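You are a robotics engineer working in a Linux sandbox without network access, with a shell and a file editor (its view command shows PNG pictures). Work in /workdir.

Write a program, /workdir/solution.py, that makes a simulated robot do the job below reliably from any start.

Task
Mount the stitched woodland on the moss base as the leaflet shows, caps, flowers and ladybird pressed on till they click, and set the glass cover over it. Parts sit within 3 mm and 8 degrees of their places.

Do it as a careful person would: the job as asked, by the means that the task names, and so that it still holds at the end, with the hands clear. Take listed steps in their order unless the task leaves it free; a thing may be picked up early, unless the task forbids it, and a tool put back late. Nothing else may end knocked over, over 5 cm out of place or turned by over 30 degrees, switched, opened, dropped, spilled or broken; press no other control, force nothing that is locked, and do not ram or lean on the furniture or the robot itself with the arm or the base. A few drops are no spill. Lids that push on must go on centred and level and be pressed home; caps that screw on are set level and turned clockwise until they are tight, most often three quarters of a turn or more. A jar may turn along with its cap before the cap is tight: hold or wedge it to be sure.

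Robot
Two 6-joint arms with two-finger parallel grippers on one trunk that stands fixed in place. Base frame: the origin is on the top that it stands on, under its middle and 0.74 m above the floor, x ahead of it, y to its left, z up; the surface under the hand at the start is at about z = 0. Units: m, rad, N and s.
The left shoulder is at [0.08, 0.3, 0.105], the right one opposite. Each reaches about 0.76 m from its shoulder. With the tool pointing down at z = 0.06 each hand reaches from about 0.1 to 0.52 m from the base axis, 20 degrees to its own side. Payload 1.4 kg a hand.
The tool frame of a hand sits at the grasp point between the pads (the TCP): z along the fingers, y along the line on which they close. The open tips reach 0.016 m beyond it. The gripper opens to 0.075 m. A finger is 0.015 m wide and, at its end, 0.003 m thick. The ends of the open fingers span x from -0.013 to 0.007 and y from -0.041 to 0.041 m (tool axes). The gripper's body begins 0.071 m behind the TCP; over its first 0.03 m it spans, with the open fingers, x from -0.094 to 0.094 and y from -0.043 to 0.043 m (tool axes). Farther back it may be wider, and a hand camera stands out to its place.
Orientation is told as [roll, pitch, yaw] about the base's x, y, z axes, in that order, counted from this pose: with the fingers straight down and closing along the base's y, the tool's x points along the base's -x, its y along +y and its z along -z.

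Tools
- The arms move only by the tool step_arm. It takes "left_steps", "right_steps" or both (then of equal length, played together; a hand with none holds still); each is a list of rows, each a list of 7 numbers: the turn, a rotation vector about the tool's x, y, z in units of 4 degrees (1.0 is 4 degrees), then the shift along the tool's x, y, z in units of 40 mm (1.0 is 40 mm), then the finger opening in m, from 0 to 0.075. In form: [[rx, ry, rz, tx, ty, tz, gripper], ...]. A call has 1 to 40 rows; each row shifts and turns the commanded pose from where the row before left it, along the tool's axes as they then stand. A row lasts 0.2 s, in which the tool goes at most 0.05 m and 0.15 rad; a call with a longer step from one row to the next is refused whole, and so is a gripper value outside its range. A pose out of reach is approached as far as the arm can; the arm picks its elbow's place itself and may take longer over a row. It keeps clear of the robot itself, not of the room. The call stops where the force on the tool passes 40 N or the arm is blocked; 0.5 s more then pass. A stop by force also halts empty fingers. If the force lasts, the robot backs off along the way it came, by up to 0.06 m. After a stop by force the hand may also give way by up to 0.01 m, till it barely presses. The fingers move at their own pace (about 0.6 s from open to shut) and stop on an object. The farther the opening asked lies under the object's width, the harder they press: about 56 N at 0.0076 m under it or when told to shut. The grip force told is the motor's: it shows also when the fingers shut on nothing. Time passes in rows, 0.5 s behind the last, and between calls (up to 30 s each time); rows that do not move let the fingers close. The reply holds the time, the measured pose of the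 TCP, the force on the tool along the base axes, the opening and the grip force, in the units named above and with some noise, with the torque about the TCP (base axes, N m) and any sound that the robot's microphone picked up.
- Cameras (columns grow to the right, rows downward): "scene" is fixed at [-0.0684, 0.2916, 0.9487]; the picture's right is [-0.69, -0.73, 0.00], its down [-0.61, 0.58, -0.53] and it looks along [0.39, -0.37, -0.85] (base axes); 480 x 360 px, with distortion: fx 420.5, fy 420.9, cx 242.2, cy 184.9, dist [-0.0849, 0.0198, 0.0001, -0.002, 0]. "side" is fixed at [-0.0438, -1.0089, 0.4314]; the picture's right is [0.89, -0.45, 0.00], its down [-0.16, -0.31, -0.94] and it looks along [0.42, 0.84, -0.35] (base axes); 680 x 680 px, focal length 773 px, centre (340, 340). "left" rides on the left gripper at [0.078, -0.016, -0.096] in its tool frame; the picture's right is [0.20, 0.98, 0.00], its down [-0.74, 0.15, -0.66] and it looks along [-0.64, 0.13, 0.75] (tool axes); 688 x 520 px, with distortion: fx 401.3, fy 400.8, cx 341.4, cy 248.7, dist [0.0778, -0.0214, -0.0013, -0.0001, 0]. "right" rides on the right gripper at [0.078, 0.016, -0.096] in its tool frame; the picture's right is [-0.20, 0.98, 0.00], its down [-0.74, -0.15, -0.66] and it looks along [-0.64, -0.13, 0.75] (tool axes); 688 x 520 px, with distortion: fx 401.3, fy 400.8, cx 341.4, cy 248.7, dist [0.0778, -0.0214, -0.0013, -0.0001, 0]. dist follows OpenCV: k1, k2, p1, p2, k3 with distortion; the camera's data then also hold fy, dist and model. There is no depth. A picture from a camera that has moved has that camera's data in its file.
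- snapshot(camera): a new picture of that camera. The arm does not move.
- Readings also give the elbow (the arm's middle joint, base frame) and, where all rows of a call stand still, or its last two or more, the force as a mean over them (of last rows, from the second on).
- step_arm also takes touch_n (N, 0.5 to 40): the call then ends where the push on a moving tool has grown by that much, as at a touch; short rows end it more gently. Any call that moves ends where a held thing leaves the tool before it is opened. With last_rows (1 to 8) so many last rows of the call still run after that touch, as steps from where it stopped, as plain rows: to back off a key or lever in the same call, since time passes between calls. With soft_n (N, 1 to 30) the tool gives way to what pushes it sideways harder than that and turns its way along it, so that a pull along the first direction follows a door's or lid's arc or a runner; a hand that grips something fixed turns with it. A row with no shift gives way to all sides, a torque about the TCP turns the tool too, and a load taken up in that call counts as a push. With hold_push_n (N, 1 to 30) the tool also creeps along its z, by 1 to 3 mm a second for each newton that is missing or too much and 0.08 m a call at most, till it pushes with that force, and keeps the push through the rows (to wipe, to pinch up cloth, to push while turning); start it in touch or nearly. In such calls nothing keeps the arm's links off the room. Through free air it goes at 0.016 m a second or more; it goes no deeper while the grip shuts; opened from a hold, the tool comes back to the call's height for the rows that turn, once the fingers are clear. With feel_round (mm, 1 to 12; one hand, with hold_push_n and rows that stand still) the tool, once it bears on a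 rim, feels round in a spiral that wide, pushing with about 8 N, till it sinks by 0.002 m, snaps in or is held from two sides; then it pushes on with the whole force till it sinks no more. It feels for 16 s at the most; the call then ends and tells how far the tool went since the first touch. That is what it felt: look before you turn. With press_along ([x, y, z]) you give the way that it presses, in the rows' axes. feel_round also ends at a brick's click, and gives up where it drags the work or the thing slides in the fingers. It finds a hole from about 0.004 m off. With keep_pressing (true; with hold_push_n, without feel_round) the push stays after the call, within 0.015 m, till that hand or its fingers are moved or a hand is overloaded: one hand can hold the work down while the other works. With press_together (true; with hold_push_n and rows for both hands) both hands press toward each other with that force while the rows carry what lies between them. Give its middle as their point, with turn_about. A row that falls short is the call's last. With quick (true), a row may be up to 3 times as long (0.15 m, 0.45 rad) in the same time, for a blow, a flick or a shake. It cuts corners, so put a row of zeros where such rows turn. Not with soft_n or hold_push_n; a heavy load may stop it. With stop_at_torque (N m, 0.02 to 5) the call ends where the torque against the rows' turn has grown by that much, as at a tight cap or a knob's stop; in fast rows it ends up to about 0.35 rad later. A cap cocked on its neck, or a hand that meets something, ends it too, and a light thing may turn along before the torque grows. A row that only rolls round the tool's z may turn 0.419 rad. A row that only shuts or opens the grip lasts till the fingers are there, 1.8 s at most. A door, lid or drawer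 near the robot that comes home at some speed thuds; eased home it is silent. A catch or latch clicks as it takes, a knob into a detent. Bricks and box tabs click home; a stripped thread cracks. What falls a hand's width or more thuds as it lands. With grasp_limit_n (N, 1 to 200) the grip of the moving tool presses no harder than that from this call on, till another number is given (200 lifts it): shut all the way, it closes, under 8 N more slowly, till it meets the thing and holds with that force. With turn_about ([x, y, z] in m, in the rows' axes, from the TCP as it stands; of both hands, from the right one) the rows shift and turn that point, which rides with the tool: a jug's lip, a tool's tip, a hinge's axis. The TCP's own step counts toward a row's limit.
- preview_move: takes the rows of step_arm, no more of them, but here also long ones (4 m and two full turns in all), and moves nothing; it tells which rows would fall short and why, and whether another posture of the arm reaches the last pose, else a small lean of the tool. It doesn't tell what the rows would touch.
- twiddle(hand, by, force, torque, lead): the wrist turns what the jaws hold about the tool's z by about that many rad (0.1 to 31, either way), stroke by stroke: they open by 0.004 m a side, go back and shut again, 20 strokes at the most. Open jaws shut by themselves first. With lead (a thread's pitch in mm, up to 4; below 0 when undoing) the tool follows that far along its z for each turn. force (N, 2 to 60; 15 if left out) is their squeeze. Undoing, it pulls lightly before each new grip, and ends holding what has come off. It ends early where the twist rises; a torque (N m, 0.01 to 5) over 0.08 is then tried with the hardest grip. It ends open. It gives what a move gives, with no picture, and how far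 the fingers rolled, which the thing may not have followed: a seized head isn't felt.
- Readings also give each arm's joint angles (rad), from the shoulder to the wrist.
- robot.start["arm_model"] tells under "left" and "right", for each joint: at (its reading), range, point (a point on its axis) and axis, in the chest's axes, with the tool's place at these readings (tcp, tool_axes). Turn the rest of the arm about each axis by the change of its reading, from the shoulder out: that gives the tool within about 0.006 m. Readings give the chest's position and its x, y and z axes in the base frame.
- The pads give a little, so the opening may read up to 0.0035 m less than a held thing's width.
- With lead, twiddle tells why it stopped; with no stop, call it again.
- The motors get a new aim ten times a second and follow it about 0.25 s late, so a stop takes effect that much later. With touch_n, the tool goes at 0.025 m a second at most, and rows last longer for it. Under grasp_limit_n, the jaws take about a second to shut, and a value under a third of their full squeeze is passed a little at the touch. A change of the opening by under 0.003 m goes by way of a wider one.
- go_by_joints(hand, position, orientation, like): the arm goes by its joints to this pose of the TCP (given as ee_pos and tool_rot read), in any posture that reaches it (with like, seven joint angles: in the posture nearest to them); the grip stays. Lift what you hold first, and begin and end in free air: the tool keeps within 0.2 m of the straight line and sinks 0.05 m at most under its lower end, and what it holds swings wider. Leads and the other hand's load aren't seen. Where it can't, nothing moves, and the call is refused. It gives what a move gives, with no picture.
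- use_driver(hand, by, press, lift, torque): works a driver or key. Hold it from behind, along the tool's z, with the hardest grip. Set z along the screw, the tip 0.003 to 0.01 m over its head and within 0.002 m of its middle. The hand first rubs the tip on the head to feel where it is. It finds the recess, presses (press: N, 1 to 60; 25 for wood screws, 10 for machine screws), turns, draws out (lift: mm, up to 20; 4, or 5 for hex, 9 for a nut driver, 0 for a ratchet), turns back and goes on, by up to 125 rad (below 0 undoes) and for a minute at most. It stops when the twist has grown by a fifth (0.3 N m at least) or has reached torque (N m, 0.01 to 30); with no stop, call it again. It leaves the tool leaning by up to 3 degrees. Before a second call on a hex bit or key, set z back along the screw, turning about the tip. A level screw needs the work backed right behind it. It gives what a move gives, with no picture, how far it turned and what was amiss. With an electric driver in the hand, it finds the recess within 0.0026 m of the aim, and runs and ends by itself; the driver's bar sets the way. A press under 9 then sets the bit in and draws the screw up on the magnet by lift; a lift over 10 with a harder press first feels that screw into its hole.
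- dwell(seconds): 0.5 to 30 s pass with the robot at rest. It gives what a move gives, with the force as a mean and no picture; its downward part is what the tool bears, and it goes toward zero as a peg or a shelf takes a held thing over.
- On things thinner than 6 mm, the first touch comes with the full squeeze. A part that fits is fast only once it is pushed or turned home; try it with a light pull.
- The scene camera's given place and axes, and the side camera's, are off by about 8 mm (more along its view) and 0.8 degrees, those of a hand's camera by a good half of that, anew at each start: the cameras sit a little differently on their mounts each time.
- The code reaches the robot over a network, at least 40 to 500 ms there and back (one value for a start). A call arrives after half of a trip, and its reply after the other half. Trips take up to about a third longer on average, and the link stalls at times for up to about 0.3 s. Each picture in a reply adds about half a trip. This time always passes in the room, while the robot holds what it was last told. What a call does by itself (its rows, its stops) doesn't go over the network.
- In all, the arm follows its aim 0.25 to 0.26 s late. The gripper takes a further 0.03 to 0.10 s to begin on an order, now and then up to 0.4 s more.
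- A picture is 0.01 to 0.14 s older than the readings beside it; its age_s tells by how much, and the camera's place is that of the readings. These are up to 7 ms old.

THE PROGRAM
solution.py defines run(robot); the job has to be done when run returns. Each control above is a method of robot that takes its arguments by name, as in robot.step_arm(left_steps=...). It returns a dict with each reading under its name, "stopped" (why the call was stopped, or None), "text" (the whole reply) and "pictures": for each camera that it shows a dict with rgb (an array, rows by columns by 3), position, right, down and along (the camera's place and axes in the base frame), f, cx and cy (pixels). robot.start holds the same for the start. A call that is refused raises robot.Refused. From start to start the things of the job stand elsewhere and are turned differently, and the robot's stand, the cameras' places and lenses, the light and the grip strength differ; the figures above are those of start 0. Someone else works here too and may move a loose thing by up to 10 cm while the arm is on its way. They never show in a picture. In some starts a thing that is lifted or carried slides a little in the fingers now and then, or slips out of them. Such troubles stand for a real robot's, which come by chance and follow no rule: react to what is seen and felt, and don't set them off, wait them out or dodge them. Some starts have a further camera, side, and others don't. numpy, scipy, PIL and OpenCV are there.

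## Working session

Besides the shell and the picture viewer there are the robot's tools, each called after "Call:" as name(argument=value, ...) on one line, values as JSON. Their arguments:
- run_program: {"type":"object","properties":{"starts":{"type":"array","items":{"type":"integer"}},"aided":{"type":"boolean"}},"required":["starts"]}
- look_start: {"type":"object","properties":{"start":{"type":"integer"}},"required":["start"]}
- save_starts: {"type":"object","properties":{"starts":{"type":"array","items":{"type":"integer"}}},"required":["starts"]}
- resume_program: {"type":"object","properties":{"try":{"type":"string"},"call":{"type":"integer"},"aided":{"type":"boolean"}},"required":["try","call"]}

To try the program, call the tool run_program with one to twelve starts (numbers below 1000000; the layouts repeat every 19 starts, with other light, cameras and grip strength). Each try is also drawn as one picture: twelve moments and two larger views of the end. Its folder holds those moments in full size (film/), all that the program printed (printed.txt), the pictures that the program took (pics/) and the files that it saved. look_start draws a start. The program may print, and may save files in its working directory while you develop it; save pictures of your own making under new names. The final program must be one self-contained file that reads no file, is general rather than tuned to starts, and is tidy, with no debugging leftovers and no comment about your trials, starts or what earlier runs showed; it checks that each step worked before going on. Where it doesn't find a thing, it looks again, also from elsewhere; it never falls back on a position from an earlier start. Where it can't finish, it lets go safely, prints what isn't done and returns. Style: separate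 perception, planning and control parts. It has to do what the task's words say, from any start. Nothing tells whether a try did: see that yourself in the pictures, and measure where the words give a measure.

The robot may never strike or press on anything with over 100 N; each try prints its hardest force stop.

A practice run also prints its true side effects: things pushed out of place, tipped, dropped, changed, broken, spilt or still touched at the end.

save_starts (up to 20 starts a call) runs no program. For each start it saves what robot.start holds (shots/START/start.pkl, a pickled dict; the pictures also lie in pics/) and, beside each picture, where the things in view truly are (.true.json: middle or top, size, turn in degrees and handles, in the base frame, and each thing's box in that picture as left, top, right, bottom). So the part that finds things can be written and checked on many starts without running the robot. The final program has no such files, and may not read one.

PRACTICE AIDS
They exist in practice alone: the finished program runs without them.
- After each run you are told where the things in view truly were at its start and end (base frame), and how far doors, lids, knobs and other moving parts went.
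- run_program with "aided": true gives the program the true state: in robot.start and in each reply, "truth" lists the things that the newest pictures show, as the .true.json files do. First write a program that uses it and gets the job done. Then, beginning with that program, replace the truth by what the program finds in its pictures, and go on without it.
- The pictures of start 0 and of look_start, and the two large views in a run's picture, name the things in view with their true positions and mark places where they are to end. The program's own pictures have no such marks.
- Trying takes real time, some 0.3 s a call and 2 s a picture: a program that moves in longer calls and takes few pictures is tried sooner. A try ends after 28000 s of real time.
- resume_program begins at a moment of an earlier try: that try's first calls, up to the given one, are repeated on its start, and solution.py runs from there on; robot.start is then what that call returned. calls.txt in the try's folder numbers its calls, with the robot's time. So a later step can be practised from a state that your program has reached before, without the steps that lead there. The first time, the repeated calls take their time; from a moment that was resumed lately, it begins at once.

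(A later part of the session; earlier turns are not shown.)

```bash
cd /workdir && tail -5 tmp/train3.log && wc -l src/*.py && ls
```

```text
2000 382 0.2998
2250 431 0.2918
2500 479 0.2862
2750 530 0.2913
3000 584 0.2948
    21 src/00_head.py
   121 src/10_geometry.py
   165 src/20_arm_model.py
   202 src/30_kit.py
   123 src/35_scene.py
    78 src/38_segmenter.py
   118 src/40_views.py
   213 src/45_calibration.py
   232 src/50_parts.py
   144 src/52_surroundings.py
   175 src/60_paths.py
   292 src/62_grips.py
   204 src/70_arm.py
   147 src/75_watching.py
   137 src/80_skills.py
    63 src/90_job.py
  1450 src/99_weights.py
  3885 total
CC.pkl
FREE.pkl
PP.pkl
S.npy
__pycache__
build.py
cal1.pkl
cal1.py
cal2.py
cal3.py
cal4.py
cal5.py
cal6.py
calm.py
close.py
dev0.py
fake.py
kin.py
lib0.py
mont.py
nn
ov.py
pics
runs
shots
sol.py
solution.py
src
start0
sub.py
surv.py
t1.py
t10.py
t11.py
t12.py
t13.py
t2.py
t3.py
t4.py
t5.py
t6.py
t7.py
t8.py
t9.py
t_cal.py
t_find.py
t_free.py
t_g.py
t_g2.py
t_h.py
t_q.py
t_route.py
t_terms.py
t_tip.py
tmp
topmap.py
truth.py
v
vis0.py
```

```bash
cd /workdir && cat src/00_head.py src/10_geometry.py src/20_arm_model.py
```

```text
"""Mounts the stitched woodland on its moss base and sets the glass cover over it.

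The file is in six parts: geometry, models of the robot and the kit, perception, planning,
control, and the job itself.  Lengths are in metres, angles in radians, poses are 4x4 matrices.
"""
import base64
import io
import itertools
import zlib
from contextlib import suppress
from dataclasses import dataclass, field, replace
from functools import cached_property, lru_cache

import cv2
import numpy as np
from numpy.lib.stride_tricks import sliding_window_view
from scipy.ndimage import distance_transform_edt
from scipy.sparse.csgraph import dijkstra
from scipy.spatial import ConvexHull
from scipy.spatial.distance import cdist

# =============================================================================================
# Geometry
# =============================================================================================

MM = 1e-3
DEG = np.pi / 180
X, Y, Z = np.eye(3)
norm = np.linalg.norm


def unit(v):
    return v / np.maximum(norm(v, axis=-1, keepdims=True), 1e-12)


def wrap(angle):
    return (angle + np.pi) % (2 * np.pi) - np.pi


def shift(v):
    """Pure translation(s)."""
    v = np.asarray(v, float)
    pose = np.tile(np.eye(4), v.shape[:-1] + (1, 1))
    pose[..., :3, 3] = v
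    return pose


def _axis_turn(i, j, angle):
    angle = np.asarray(angle, float)
    pose = np.tile(np.eye(4), angle.shape + (1, 1))
    pose[..., i, i] = pose[..., j, j] = np.cos(angle)
    pose[..., j, i] = np.sin(angle)
    pose[..., i, j] = -pose[..., j, i]
    return pose


def turn_x(angle):
    return _axis_turn(1, 2, angle)


def turn_y(angle):
    return _axis_turn(2, 0, angle)


def turn_z(angle):
    return _axis_turn(0, 1, angle)


def turn(vector):
    """Pure rotation from a rotation vector."""
    pose = np.eye(4)
    pose[:3, :3] = cv2.Rodrigues(np.array(vector, float))[0]
    return pose


def turn_vector(pose):
    return cv2.Rodrigues(np.ascontiguousarray(pose[:3, :3]))[0].ravel()


def turn_onto(a, b):
    """The shortest rotation that takes direction a to direction b."""
    axis = np.cross(a, b)
    angle = np.arctan2(norm(axis), a @ b)
    if norm(axis) < 1e-9:
        axis = np.cross(a, X if abs(a[0]) < 0.9 else Y)
    return turn(unit(axis) * angle)


def angle_between(a, b):
    return np.arccos(np.clip(np.sum(unit(a) * unit(b), -1), -1, 1))


def inverse(pose):
    out = np.zeros_like(pose)
    out[..., :3, :3] = np.swapaxes(pose[..., :3, :3], -1, -2)
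    out[..., :3, 3:] = -out[..., :3, :3] @ pose[..., :3, 3:]
    out[..., 3, 3] = 1
    return out


def apply(pose, points):
    """Transforms a point or an (n, 3) array of points by a pose or a batch of poses."""
    points = np.asarray(points)
    if points.ndim == 1:
        return pose[..., :3, :3] @ points + pose[..., :3, 3]
    return points @ np.swapaxes(pose[..., :3, :3], -1, -2) + pose[..., None, :3, 3]


def about(point, rotation):
    """A rotation whose axis passes through the point."""
    return shift(point) @ rotation @ shift(-np.asarray(point, float))


def heading(pose):
    return np.arctan2(pose[..., 1, 0], pose[..., 0, 0])


def least_squares(residuals, start, rounds=8, step=1e-4):
    """Damped Gauss-Newton with numeric derivatives, for unknowns scaled to about one."""
    x = np.array(start, float)
    r = residuals(x)
    for _ in range(rounds):
        slope = np.stack([(residuals(x + d) - r) / step for d in np.eye(len(x)) * step], 1)
        move = -np.linalg.solve(slope.T @ slope + 1e-9 * np.eye(len(x)), slope.T @ r)
        for share in (1.0, 0.3, 0.1):
            trial = residuals(x + share * move)
            if trial @ trial < r @ r:
                break
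        else:
            break
        gain = r @ r - trial @ trial
        x, r = x + share * move, trial
        if gain < 1e-3:
            break
    return x


def soften(residual, scale):
    """Reshapes residuals so that their squares follow a Cauchy loss, which discounts outliers."""
    return np.sign(residual) * scale * np.sqrt(np.log1p((residual / scale) ** 2))


# =============================================================================================
# Models: the arms
# =============================================================================================

SIDES = {"left": 1, "right": -1}
UPPER_ARM, FOREARM, WRIST_LINK = 0.264, np.array([0.245, 0.0, 0.060]), 0.074
SHOULDER_OFFSET = 0.02
WRIST_TO_TOOL = turn_y(np.pi / 2) @ shift([0.044, 0.0, 0.1664])
TOOL_DOWN = turn_y(np.pi)
FULL_OPENING = 0.075

# Joints, alike for both arms: swivel, shoulder, elbow, wrist pitch, wrist yaw, roll.
JOINT_LOW = np.array([-2.58, -1.535, 0.035, -1.535, -1.535, -2.059])
JOINT_HIGH = np.array([2.58, 2.059, 3.054, 1.535, 1.535, 2.059])

CAMERA_MOUNT = {1: shift([0.0783, -0.01625, -0.09625]) @ turn([-0.5993, -0.4881, 1.3047]),
                -1: shift([0.0783, 0.01625, -0.09625]) @ turn([-0.5150, -0.6328, 1.6903])}


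def swivel_point(side):
    return np.array([0.06, 0.3 * side, 0.105])


def link_frames(side, q):
    """Frames of upper arm, forearm, wrist link and tool for joint angles q (may be a batch)."""
    q = np.moveaxis(np.asarray(q, float), -1, 0)
    upper = shift(swivel_point(side)) @ turn_z(q[0]) @ shift(X * SHOULDER_OFFSET) @ turn_y(q[1])
    fore = upper @ shift(Z * UPPER_ARM) @ turn_y(q[2] - np.pi / 2)
    wrist = fore @ shift(FOREARM) @ turn_y(q[3])
    tool = wrist @ shift(X * WRIST_LINK) @ turn_z(q[4]) @ turn_x(q[5]) @ WRIST_TO_TOOL
    return upper, fore, wrist, tool


def forward(side, q):
    return link_frames(side, q)[3]


def backward(side, tool):
    """Elbow-up joint angles for tool pose(s); NaN where the arm is too short."""
    flange = tool @ inverse(WRIST_TO_TOOL)
    w = flange[..., :3, 3] - swivel_point(side)
    swivel = np.arctan2(w[..., 1], w[..., 0])
    local = turn_z(-swivel) @ flange
    yaw = np.arcsin(np.clip(local[..., 1, 0], -1, 1))
    pitch = np.arctan2(-local[..., 2, 0], local[..., 0, 0])
    rest = turn_z(-yaw) @ turn_y(-pitch) @ local
    roll = np.arctan2(rest[..., 2, 1], rest[..., 1, 1])
    out = np.hypot(w[..., 0], w[..., 1]) - SHOULDER_OFFSET - WRIST_LINK * np.cos(pitch)
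    up = w[..., 2] + WRIST_LINK * np.sin(pitch)
    fore = norm(FOREARM)
    cosine = (out ** 2 + up ** 2 - UPPER_ARM ** 2 - fore ** 2) / (2 * UPPER_ARM * fore)
    bend = np.arccos(np.where(abs(cosine) < 1, cosine, np.nan))
    shoulder = np.arctan2(out, up) - np.arctan2(fore * np.sin(bend),
                                                UPPER_ARM + fore * np.cos(bend))
    elbow = bend + np.arctan2(FOREARM[2], FOREARM[0])
    return np.stack([swivel, shoulder, elbow, pitch - shoulder - elbow + np.pi / 2, yaw, roll], -1)


def gravity_torques(q):
    """Torque of the arm's own weight about each joint, in N m."""
    upper, fore, wrist, tool = link_frames(1, q)
    centre = apply(wrist, X * WRIST_LINK)
    weights = [(13.7, apply(upper, Z * UPPER_ARM / 2)), (9.8, apply(fore, FOREARM / 2)),
               (4.6, apply(wrist, [0.0555, 0, 0.05])), (10.8, apply(tool, [-0.0376, 0, -0.1187]))]
    hinges = [(frame[..., :3, 3], frame[..., :3, 1]) for frame in (upper, fore, wrist)]
    hinges.append((centre, wrist[..., :3, 2]))
    torques = np.zeros(np.shape(q))
    for j, (point, axis) in enumerate(hinges):
        moment = sum(weight * (place - point) for weight, place in weights[j:])
        torques[..., j + 1] = axis[..., 1] * moment[..., 0] - axis[..., 0] * moment[..., 1]
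    return torques


class Kinematics:
    """Where a hand and its camera truly are, given the motors' angles.

    The errors are joint offsets, sag under gravity, a shift and lean of the whole arm, and the
    camera's seat on its mount.  They are given in units of their expected spread.
    """

    USUAL = MM * np.r_[[0] * 6,  1.1, 2, 6, 13,  0, 0, -4,  0, -17.5,  0, 0, -1,  0, 0, 0]
    SPREAD = MM * np.r_[15, 10, 40, 35, 30, 45,  0.6, 4, 5, 5,  3, 3, 2,  3, 4,  4, 3, 4,  4, 4, 4]

    def __init__(self, side, errors=None):
        self.side = side
        self.errors = np.zeros(len(self.SPREAD)) if errors is None else errors
        e = self.USUAL + self.errors * self.SPREAD
        self.offsets = e[:6]
        self.sag = np.r_[0, e[6:10], 0]
        self.stand = shift(e[10:13]) @ about(swivel_point(side), turn([e[13], e[14], 0]))
        self.mount = shift(e[15:18]) @ CAMERA_MOUNT[side] @ turn(e[18:21])

    def frames(self, q, torques=None):
        torques = gravity_torques(q) if torques is None else torques
        angles = q + self.offsets + self.sag * torques
        return [self.stand @ frame for frame in link_frames(self.side, angles)]

    def tool(self, q, torques=None):
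        return self.frames(q, torques)[3]

    def motors(self, tool):
        """Motor angles that bring the tool to the pose(s); NaN where it is out of reach."""
        angles = backward(self.side, inverse(self.stand) @ tool) - self.offsets
        q = angles - self.sag * gravity_torques(angles)
        return angles - self.sag * gravity_torques(q)


def joint_room(q):
    """How far the joints are from their ends and from singular postures; negative if beyond."""
    wrist = apply(link_frames(1, q)[2], X * WRIST_LINK) - swivel_point(1)
    outward = wrist[..., 0] * np.cos(q[..., 0]) + wrist[..., 1] * np.sin(q[..., 0])
    room = np.minimum(q - JOINT_LOW, JOINT_HIGH - q).min(-1)
    return np.nan_to_num(np.minimum(room, np.minimum(q[..., 2] - 0.5, 4 * outward - 0.2)), nan=-1.0)


def jacobian(side, q, point):
    """How a point given in the tool's frame moves with each joint."""
    moved = apply(forward(side, q + np.eye(6) * 1e-5), point)
    return (moved - apply(forward(side, q), point)).T / 1e-5


# The robot's bulk, as balls (x, y, z, radius).  A finger's y counts from its gripping face.
FINGER_BALLS = MM * np.array([
    [5, 1.6, 14.5, 1.7], [-2, 1.6, 14.5, 1.7], [4, 2.5, 7, 2.7], [-2, 2.5, 7, 2.7],
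    [-8, 2.5, 7, 2.7], [3, 3.5, -2, 3.7], [-6, 3.5, -2, 3.7], [-15, 3.5, -2, 3.7],
    [2, 4.5, -13, 5], [-11, 4.5, -13, 5], [-24, 4.5, -13, 5], [0, 7, -26, 7.5], [-16, 7, -26, 7.5],
    [-33, 7, -26, 7.5], [-3, 11, -42, 11], [-24, 11, -42, 11], [-46, 11, -42, 11],
    [-4, 15, -60, 15], [-32, 15, -60, 15], [-60, 15, -54, 15], [-86, 15, -60, 15]])
PALM_BALLS = MM * np.array(
    [[x, y, -78, 18] for x in (-8, -44, -82) for y in (-33, -11, 11, 33)]
    + [[-44, 0, z, 35] for z in (-105, -135, -166, -195)]
    + [[x, 0, -119, 13] for x in (0, 20, 40, 60)])
LINK_BALLS = (np.array([[0, 0, z, 0.05] for z in np.linspace(0.12, UPPER_ARM, 4)]),
              np.array([[x, 0, FOREARM[2], 0.046] for x in np.linspace(0.03, FOREARM[0], 6)]),
              np.array([[0.03, 0, 0.035, 0.04], [0.065, 0, 0.075, 0.048]]))


def hand_balls(side, opening):
    finger = FINGER_BALLS + [0, opening / 2, 0, 0]
    camera = [0.086, -0.016 * side, -0.107, 0.024]
    return np.vstack([finger, finger * [1, -1, 1, 1], PALM_BALLS, camera])


def placed(pose, balls):
    """Balls moved by a pose or by a batch of poses."""
    centres = apply(pose, balls[:, :3])
    return np.concatenate([centres, np.broadcast_to(balls[:, 3:], centres.shape[:-1] + (1,))], -1)


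def ball_gaps(balls, others):
    """For each of the balls, its gap to the nearest of the others."""
    squares = (np.sum(balls[..., :3] ** 2, -1)[..., None] + np.sum(others[:, :3] ** 2, -1)
               - 2 * balls[..., :3] @ others[:, :3].T)
    return (np.sqrt(np.maximum(squares, 0)) - others[:, 3]).min(-1) - balls[..., 3]


def self_gap(side, q):
    """The gap between a hand and its own upper arm."""
    upper, _, _, tool = link_frames(side, q)
    balls = hand_balls(side, FULL_OPENING / 2)
    x, y, z = np.moveaxis(apply(inverse(upper) @ tool, balls[:, :3]), -1, 0)
    distance = np.sqrt(x ** 2 + y ** 2 + (z - np.clip(z, 0, UPPER_ARM)) ** 2)
    return (distance - 0.05 - balls[:, 3]).min(-1)
```

```bash
cd /workdir && cat src/30_kit.py src/35_scene.py src/38_segmenter.py src/40_views.py
```

```text
# =============================================================================================
# Models: the kit
# =============================================================================================

# The base's frame lies on the moss, x to the right and y to the back as seen from its name plate.
BASE_HEIGHT, PLINTH_HEIGHT, HOLDER_HEIGHT = 0.034, 0.018, 0.018
BASE_RADIUS, MOSS_RADIUS, COVER_RADIUS = 0.106, 0.089, 0.094
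SOCKETS = MM * np.array([[-50.2, 8.4, 0], [-55.7, -41.3, 0], [0.2, 32.7, 0], [-23.1, -20.1, 0],
                         [17.6, -18.7, 0], [59.1, -1.5, 0], [41.7, -52.3, 0], [-45.1, 52.1, 0],
                         [44.3, 45.1, 0], [-10.3, -58.7, 0]])
FIRST_SLOT = 7
HOLDER_SIZE = np.array([0.226, 0.270])
PEG_LENGTH = 12 * MM

MATERIALS = ("other", "table", "holder", "base", "robot", "knob", "brass", "wood", "stalk", "stem",
             "collar", "dark frond", "light frond", "nut", "husk", "shell", "snail", "red", "brown",
             "yellow", "ladybird", "calyx", "white", "blue")
MATERIAL = {name: index for index, name in enumerate(MATERIALS)}
OTHER, TABLE, HOLDER, BASE, ROBOT = range(5)


def lathe(material, *profile):
    """A convex, round piece from (radius, z) pairs in mm."""
    angles = np.arange(24) * np.pi / 12
    return MATERIAL[material], MM * np.array([[r * np.cos(a), r * np.sin(a), z]
                                              for r, z in profile for a in angles])


def slab(material, *corners):
    """A convex piece from (x, y, z) corners in mm, mirrored in y."""
    return MATERIAL[material], MM * np.array([[x, s * y, z] for x, y, z in corners for s in (1, -1)])


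def block(material, *corners):
    """A convex piece from (x, y, z) corners in mm, mirrored in x and y."""
    return slab(material, *[(s * x, y, z) for x, y, z in corners for s in (1, -1)])


def dome(material, radius, wall, height):
    return lathe(material, (radius, 0), *[(radius * np.cos(a), wall + (height - wall) * np.sin(a))
                                          for a in np.linspace(0, np.pi / 2, 7)])


@dataclass(eq=False)
class Shape:
    """A stack of convex pieces (material, corners); its frame is at its foot, with z up."""
    kind: str
    pieces: list

    @cached_property
    def corners(self):
        return np.vstack([corners for _, corners in self.pieces])

    @cached_property
    def height(self):
        return self.corners[:, 2].max()

    @property
    def middle(self):
        return Z * self.height / 2

    @property
    def has_peg(self):
        return self.pieces[0][0] == MATERIAL["wood"]

    @property
    def is_round(self):
        return self.kind not in ("fern", "snail")

    @cached_property
    def rests(self):
        """The ways in which the shape can rest on level ground, the upright one first."""
        tilts = {"fern": [0, 93], "snail": [0, 90, -90], "acorn": [0, 92], "stalk": [0, 93],
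                 "stem": [0, 90], "cover": [0], "flower": [0, 66, 170]}.get(self.kind, [0, 90, 180])
        turns = turn_x(np.array(tilts) * DEG)
        return shift(-Z * apply(turns, self.corners)[..., 2:].min(1)) @ turns

    @cached_property
    def hulls(self):
        return [ConvexHull(corners) for _, corners in self.pieces]

    def gaps(self, balls):
        """How far at least each ball, given in the shape's frame, is from the shape."""
        return np.min([(balls[:, :3] @ hull.equations[:, :3].T + hull.equations[:, 3]).max(1)
                       for hull in self.hulls], 0) - balls[:, 3]

    @cached_property
    def balls(self):
        """A few balls that together fill the shape and stand out from it only a little."""
        balls = []
        for (_, corners), hull in zip(self.pieces, self.hulls):
            pitch = max(1.5 * MM, (hull.volume / 900) ** (1 / 3))
            axes = [np.linspace(low, high, 2 * int((high - low) / pitch / 2) + 3)
                    for low, high in zip(corners.min(0), corners.max(0))]
            points = np.vstack([np.stack(np.meshgrid(*axes), -1).reshape(-1, 3), corners])
            depth = -(points @ hull.equations[:, :3].T + hull.equations[:, 3]).max(1)
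            points, radii = points[depth > -1e-6], depth[depth > -1e-6] + 0.6 * pitch
            covers = cdist(points, points) < radii[:, None] + 0.6 * pitch
            while covers.size:
                best = covers.sum(1).argmax()
                balls.append([*points[best], radii[best]])
                covers = covers[:, ~covers[best]]
        return np.array(balls)


ROUND_PEG = lathe("wood", (3, 0), (4, 1), (4, 12))
FLAT_PEG = block("wood", (6.2, 1.8, 0), (7, 2.5, 0.8), (7, 2.5, 12))


def stud(height):
    return lathe("wood", (3, height - 7), (3, height - 1), (2.1, height))


def stalk_shape(height):
    return Shape("stalk", [ROUND_PEG, lathe("stalk", (8.3, 12), (8.5, 14), (8.2, 17), (6.7, 25)),
                           lathe("stalk", (6.7, 25), (6.5, height - 7)), stud(height)])


def stem_shape(height):
    return Shape("stem", [ROUND_PEG, lathe("stem", (7, 12), (7, 15), (4.9, 18)),
                          lathe("stem", (4.9, 18), (4.9, height - 11)),
                          lathe("stem", (4.9, height - 11), (6.6, height - 8.7), (6.6, height - 7)),
                          stud(height)])


def fern_shape(frond, height):
    return Shape("fern", [
        FLAT_PEG,
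        block("collar", (8.2, 4.2, 12), (10, 4.4, 13.7), (8.4, 6, 13.7), (10, 4.4, 22.6),
              (8.4, 6, 22.6), (8.2, 4.2, 24.3)),
        block(frond, (2.5, 2, 24.3), (8, 2.5, 31), (15, 0.5, 35), (2.5, 2.3, height - 6),
              (1, 1, height))])


def acorn_shape():
    return Shape("acorn", [ROUND_PEG, lathe("husk", (6.2, 12), (9.7, 17), (9.7, 24)),
                           lathe("nut", (8.4, 24), (8.4, 32), (6.3, 38.8), (1.2, 42))])


def snail_shape():
    return Shape("snail", [
        FLAT_PEG,
        slab("snail", (-20, 0.5, 14), (-14, 2, 12), (-13, 4.5, 14.7), (-10, 2, 18), (0, 4, 12),
             (0, 7, 15.3), (4, 3, 19), (14, 3, 12), (14, 5.6, 15.3), (15, 2.5, 18), (20, 1.5, 15.3)),
        slab("shell", (-11.7, 3.5, 26), (-10.8, 3.5, 30), (-8, 3.5, 33.7), (-3.5, 3.3, 35.8),
             (2, 3.3, 34.8), (5.8, 3.3, 31.3), (7.3, 3.3, 27.5), (-1, 3.3, 20), (-4.5, 3.5, 19),
             (-8.5, 3.5, 19.8), (-11, 3.5, 22.3), (-7, 6.7, 23), (-7, 6.7, 29), (0, 6.7, 31),
             (3, 6.7, 27))])


def cap_shape(colour, radius, height, *more):
    return Shape("cap", [dome(colour, radius, 8, height), *more])


def flower_shape(colour):
    return Shape("flower", [lathe("calyx", (8.7, 0), (12, 10.5)),
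                            lathe(colour, (12, 10.5), (14.3, 12.5), (11, 14.5), (3.5, 17))])


def ladybird_shape():
    return Shape("ladybird", [lathe("ladybird", (9, 0), (9, 7.5), (7.6, 10.3), (4.5, 12.6),
                                    (0, 13.3))])


def cover_shape():
    return Shape("cover", [dome("other", 95, 90, 148),
                           lathe("knob", (9, 156), (13.5, 160), (13.5, 177), (8, 181))])


@dataclass(eq=False)
class Part:
    name: str
    shape: Shape
    seat: object = None              # a socket's index, or the name of the part it is pressed on
    pose: np.ndarray = None
    mounted: bool = False
    failures: int = 0

    @property
    def middle(self):
        return apply(self.pose, self.shape.middle)


def make_kit():
    """The parts in the order of the leaflet."""
    return [Part("inner acorn", acorn_shape(), 3), Part("outer acorn", acorn_shape(), 6),
            Part("snail", snail_shape(), 9),
            Part("short stalk", stalk_shape(45), 4), Part("medium stalk", stalk_shape(65), 0),
            Part("tall stalk", stalk_shape(87), 2),
            Part("tall fern", fern_shape("dark frond", 99), 7),
            Part("short fern", fern_shape("light frond", 81), 8),
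            Part("short stem", stem_shape(53), 1), Part("tall stem", stem_shape(79), 5),
            Part("yellow cap", cap_shape("yellow", 17, 17.5), "short stalk"),
            Part("white flower", flower_shape("white"), "short stem"),
            Part("brown cap", cap_shape("brown", 21, 20), "medium stalk"),
            Part("blue flower", flower_shape("blue"), "tall stem"),
            Part("red cap", cap_shape("red", 26, 23, lathe("brass", (2.2, 23), (2.2, 26.2), (1.4, 27))),
                 "tall stalk"),
            Part("ladybird", ladybird_shape(), "red cap"),
            Part("cover", cover_shape())]


# =============================================================================================
# Models: the scene as it is believed to be
# =============================================================================================

# The raster on which things that are not of the kit are mapped.
CLUTTER_CORNER, CLUTTER_PITCH, CLUTTER_CELLS = np.array([-0.2, -1.1, 0.0]), 0.01, (115, 220, 45)


@dataclass(eq=False)
class Hand:
    """The state of one arm."""
    name: str
    kinematics: Kinematics
    q: np.ndarray = None
    opening: float = FULL_OPENING
    load: Part = None
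    hold: np.ndarray = None          # the load's pose in the tool's frame
    grip: object = None              # the Grip in which it took the load
    drift: np.ndarray = field(default_factory=lambda: np.eye(4))     # its error against the base
    balance: np.ndarray = None       # the colour gains of its camera

    @property
    def side(self):
        return SIDES[self.name]

    @property
    def tool(self):
        return self.kinematics.tool(self.q)

    def balls(self, q):
        """The bulk of hand, load and arm at the joint angles q (may be a batch)."""
        *links, tool = self.kinematics.frames(q)
        balls = [placed(tool, hand_balls(self.side, self.opening))]
        if self.load is not None:
            balls.append(placed(tool @ self.hold, self.load.shape.balls))
        return np.concatenate(balls + list(map(placed, links, LINK_BALLS)), -2)


def prism_distance(outside, above):
    """Distance to an upright solid, from how far points are outside its outline and over it."""
    return np.where((outside > 0) & (above > 0), np.hypot(outside, above),
                    np.maximum(outside, above))


class Scene:
    def __init__(self):
        self.hands = {name: Hand(name, Kinematics(side)) for name, side in SIDES.items()}
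        self.parts = make_kit()
        self.base = None
        self.holder = None
        self.clutter = None

    def other(self, hand):
        return self.hands["left" if hand.name == "right" else "right"]

    def part(self, name):
        return next(part for part in self.parts if part.name == name)

    def bearer(self, part):
        """The part onto which this one is pressed, if any."""
        return self.part(part.seat) if isinstance(part.seat, str) else None

    def seat(self, part):
        """The pose in which the part is to end."""
        bearer = self.bearer(part)
        if bearer:
            return bearer.pose @ shift(Z * bearer.shape.pieces[-1][1][:, 2].min())
        if part.seat is None:
            return self.base @ shift(Z * (PLINTH_HEIGHT - BASE_HEIGHT))
        return self.base @ shift(SOCKETS[part.seat] - Z * PEG_LENGTH)

    def resting(self):
        """The parts whose place is known and that no hand holds."""
        loads = [hand.load for hand in self.hands.values()]
        return [part for part in self.parts if part.pose is not None and part not in loads]

    def is_taken(self, shape, pose):
        """Whether a shape at the pose would lie deep in a part whose place is known."""
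        balls = placed(pose, shape.balls)
        return any(ball_gaps(balls, placed(part.pose, part.shape.balls)).min()
                   < (-0.03 if "cover" in (shape.kind, part.shape.kind) else -8 * MM)
                   for part in self.resting())

    def set_clutter(self, heights):
        levels = np.arange(CLUTTER_CELLS[2]) * CLUTTER_PITCH
        free = levels >= heights[..., None]
        self.clutter = ((distance_transform_edt(free) - 1) * CLUTTER_PITCH).astype(np.float32)

    def outside_holder(self, points):
        local = abs(apply(inverse(self.holder), points)[..., :2]) - HOLDER_SIZE / 2
        return prism_distance(local[..., 0], local[..., 1])

    def table_room(self, points):
        """How far points on the table are from the base and the holder."""
        room = norm(points[..., :2] - self.base[:2, 3], axis=-1) - BASE_RADIUS
        return room if self.holder is None else np.minimum(room, self.outside_holder(points))

    def ground_distance(self, points):
        """How far points are from the table, the base and the holder."""
        gap = z = points[..., 2]
        if self.base is not None:
            radius = norm(points[..., :2] - self.base[:2, 3], axis=-1)
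            gap = np.minimum(gap, prism_distance(radius - MOSS_RADIUS, z - BASE_HEIGHT))
            gap = np.minimum(gap, prism_distance(radius - BASE_RADIUS, z - PLINTH_HEIGHT))
        if self.holder is not None:
            gap = np.minimum(gap, prism_distance(self.outside_holder(points), z - HOLDER_HEIGHT))
        return gap

    def fixed_distance(self, points):
        """How far points are from the robot's feet and mast, and from the clutter."""
        x, y, z = np.moveaxis(points, -1, 0)
        feet = prism_distance(np.hypot(x - 0.06, abs(y) - 0.3) - 0.05, z - 0.10)
        mast = np.hypot(x + 0.32 * np.maximum(z - 0.06, 0), y) - np.where(z < 0.08, 0.045, 0.035)
        plates = prism_distance(prism_distance(abs(x - 0.06) - 0.042, abs(abs(y) - 0.3) - 0.106),
                                z - 0.026)
        gap = np.minimum(plates, np.minimum(feet, mast))
        if self.clutter is not None:
            cells = np.rint((points - CLUTTER_CORNER) / CLUTTER_PITCH).astype(int)
            index = np.ravel_multi_index(np.moveaxis(cells, -1, 0), CLUTTER_CELLS, mode="clip")
            gap = np.minimum(gap, self.clutter.ravel()[index])
        return gap


# =============================================================================================
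# Perception: a small convolutional network that tells the material at each place of a picture
# =============================================================================================

SEGMENTER_SHAPES = ((9, 12, 24), (1, 96, 32), (9, 32, 32), (1, 128, 48), (9, 48, 48), (9, 48, 48),
                    (1, 192, 40), (9, 40, 40), (9, 40, 40), (1, 40, 48), (9, 48, 48), (9, 48, 32),
                    (9, 32, 32), (9, 32, 24), (9, 24, 32), (1, 32, 24))


@lru_cache
def segmenter_layers():
    """Weights (taps, inputs, outputs) and biases of each layer."""
    stream = io.BytesIO(zlib.decompress(base64.b85decode("".join(SEGMENTER_WEIGHTS.split()))))
    layers = []
    for shape in SEGMENTER_SHAPES:
        scale, bias = np.frombuffer(stream.read(4 * shape[2]), "<f2").astype("f4").reshape(2, -1)
        weights = np.frombuffer(stream.read(np.prod(shape)), np.int8).reshape(shape)
        layers.append((weights * scale, bias))
    return layers


def colour_balance(pictures):
    """Gains that give the wooden table, which fills most of the pictures, a standard colour."""
    pixels = np.vstack([rgb[::8, ::8].reshape(-1, 3) for rgb in pictures]) + 1.0
    hues, hue = np.log(pixels[:, :2] / pixels[:, 1:]), (0.16, 0.28)
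    for reach in (0.15, 0.07, 0.04, 0.04):
        wooden = (norm(hues - hue, axis=1) < reach) & (pixels[:, 0] > 110)
        hue = np.median(hues[wooden], 0)
    return np.float32((180, 153, 117) / np.median(pixels[wooden], 0))


def convolve(image, weights, bias):
    if len(weights) == 1:
        return image @ weights[0] + bias
    windows = sliding_window_view(np.pad(image, ((1, 1), (1, 1), (0, 0))), (3, 3, image.shape[2]))
    result = np.empty(image.shape[:2] + bias.shape, np.float32)
    for row, out in zip(windows, result):
        np.add(row.reshape(len(row), -1) @ weights.reshape(-1, len(bias)), bias, out=out)
    return result


def segment(rgb):
    """The two likeliest materials of each 2x2 block of pixels, and their shares (of 255)."""
    layers = iter(segmenter_layers())

    def layer(image):
        image = convolve(image, *next(layers))
        return np.maximum(image, 0, out=image)

    def refine(image):
        return np.add(image, layer(image), out=image)

    def halve(image):
        rows, columns = image.shape[0] // 2, image.shape[1] // 2
        return image.reshape(rows, 2, columns, -1).swapaxes(1, 2).reshape(rows, columns, -1)

    def double(image):
        return image.repeat(2, 1).repeat(2, 0)

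    height, width = rgb.shape[:2]
    padded = np.pad(rgb, ((0, -height % 16), (0, -width % 16), (0, 0)), "edge").astype(np.float32)
    opponents = np.float32([[0.6, 3, 0], [0.6, -3, 3], [0.6, 0, -3]])
    fine = layer(halve((np.log(padded + 16) - 4.8) @ opponents))
    medium = refine(layer(halve(fine)))
    coarse = refine(refine(layer(halve(medium))))
    coarse += double(layer(refine(refine(layer(halve(coarse))))))
    medium += double(layer(refine(coarse)))
    fine += double(layer(refine(medium)))
    odds = convolve(layer(fine), *next(layers))[:height // 2, :width // 2]
    labels = [odds.argmax(-1, keepdims=True)]
    odds -= np.take_along_axis(odds, labels[0], -1)
    total = np.exp(np.maximum(odds, -30, out=odds), out=odds) @ np.ones((len(MATERIALS), 1), "f4")
    np.put_along_axis(odds, labels[0], 0, -1)
    labels.append(odds.argmax(-1, keepdims=True))
    shares = [255 / total, 255 / total * np.take_along_axis(odds, labels[1], -1)]
    return np.array(labels, np.uint8)[..., 0], np.rint(shares).astype(np.uint8)[..., 0]


# =============================================================================================
# Perception: pictures
# =============================================================================================

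class View:
    """A picture of a hand's camera, with the motors' angles and the camera's estimated pose."""

    def __init__(self, hand, picture, opening, balance=None):
        self.hand, self.opening, self.rgb, self.balance = hand, opening, picture["rgb"], balance
        self.doubt = 0.7             # how far off the pose may be, in pixels
        self.size = np.array(self.rgb.shape[1::-1])
        self.focal = np.array([picture["f"], picture.get("fy", picture["f"])])
        self.centre = np.array([picture["cx"], picture["cy"]])
        self.distortion = np.array(picture.get("dist", np.zeros(5)), float)
        u, _, vt = np.linalg.svd(np.array([picture[k] for k in ("right", "down", "along")]).T)
        self.pose = shift(picture["position"])
        self.pose[:3, :3] = u @ vt
        self.q = backward(SIDES[hand], self.pose @ inverse(CAMERA_MOUNT[SIDES[hand]]))

    @property
    def eye(self):
        return self.pose[:3, 3]

    def project(self, points, pose=None):
        """Pixels at which world points appear."""
        pose = self.pose if pose is None else pose
        local = (points - pose[:3, 3]) @ pose[:3, :3]
        flat = np.where(local[..., 2:] > MM, local[..., :2] / np.maximum(local[..., 2:], MM), 9.0)
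        k1, k2, p1, p2 = self.distortion[:4]
        r2 = np.minimum(np.sum(flat ** 2, -1, keepdims=True), 2.0)
        tangential = np.array([p2, p1])
        gain = 1 + r2 * (k1 + k2 * r2) + 2 * (flat @ tangential)[..., None]
        return (flat * gain + r2 * tangential) * self.focal + self.centre

    def bearings(self, pixels):
        """Unit directions, in the camera's own axes, of the rays through (n, 2) pixels."""
        flat = ((np.reshape(pixels, (-1, 1, 2)) - self.centre) / self.focal).astype(float)
        if not len(flat):
            return np.zeros((0, 3))
        flat = cv2.undistortPoints(flat, np.eye(3), self.distortion)[:, 0]
        return unit(np.c_[flat, np.ones(len(flat))])

    def rays(self, pixels):
        return self.bearings(pixels) @ self.pose[:3, :3].T

    def on_level(self, pixels, height):
        """Where the rays through the pixels meet a level plane."""
        rays = self.rays(pixels)
        return self.eye + rays * (height - self.eye[2]) / np.minimum(rays[:, 2:], -1e-3)

    def contains(self, pixels, border=2):
        inside = (pixels > border) & (pixels < self.size - 1 - border)
        return inside[..., 0] & inside[..., 1]

    @cached_property
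    def segments(self):
        return segment(np.minimum(self.rgb * self.balance, 255))

    def shed(self):
        """Keeps only the materials of the picture, which take far less memory."""
        self.segments, self.rgb = self.segments, None
        return self

    @property
    def labels(self):
        return self.segments[0][0]

    def material_at(self, pixels):
        """The likeliest material at the pixels; beyond the picture, as if the robot hid it."""
        cells = np.clip(pixels + 0.5, 0, self.size - 1).astype(int) // 2
        return np.where(self.contains(pixels), self.labels[cells[..., 1], cells[..., 0]], ROBOT)

    def share(self, materials, pixels):
        """How much of the picture at each pixel is of the material given for it."""
        labels, shares = (maps.reshape(2, -1) for maps in self.segments)
        fine, cell = np.modf(np.clip((pixels - 0.5) / 2, 0, self.size / 2 - 1.001))
        columns, total = self.size[0] // 2, 0
        corner = (cell[..., 1] * columns + cell[..., 0]).astype(int)
        for i, j in itertools.product((0, 1), (0, 1)):
            at = corner + i + j * columns
            weight = abs(1 - i - fine[..., 0]) * abs(1 - j - fine[..., 1])
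            total = total + weight * (shares[:, at] * (labels[:, at] == materials)).max(0)
        return total / 255

    @cached_property
    def blobs(self):
        """For each material of the parts, the middles of its patches, in pixels."""
        found = {}
        for material in range(ROBOT + 1, len(MATERIALS)):
            mask = (self.labels == material).astype(np.uint8)
            _, _, stats, middles = cv2.connectedComponentsWithStats(mask)
            found[material] = 2 * middles[1:][stats[1:, cv2.CC_STAT_AREA] >= 10] + 0.5
        return found


def sample(image, pixels):
    """The image's values at a 2-D array of fractional pixels."""
    return cv2.remap(image, pixels.astype(np.float32), None, cv2.INTER_LINEAR,
                     borderMode=cv2.BORDER_REPLICATE)


def square_grid(half, pitch):
    """Points of a square raster in the plane z = 0."""
    ticks = np.arange(-round(half / pitch), round(half / pitch) + 1) * pitch
    return np.stack(np.broadcast_arrays(ticks[None], ticks[:, None], 0.0), -1)


def best_match(image, template):
    """Correlation and sub-pixel offset from the image's middle of the template's best match."""
    scores = cv2.matchTemplate(image, template, cv2.TM_CCOEFF_NORMED)
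    _, best, _, (i, j) = cv2.minMaxLoc(scores)
    if not (0 < i < scores.shape[1] - 1 and 0 < j < scores.shape[0] - 1):
        return -1.0, np.zeros(2)
    before, after = scores[[j, j - 1], [i - 1, i]], scores[[j, j + 1], [i + 1, i]]
    fine = 0.5 * (before - after) / np.minimum(before - 2 * best + after, -1e-9)
    return best, np.array([i, j]) + fine - (np.array(scores.shape[::-1]) - 1) / 2
```

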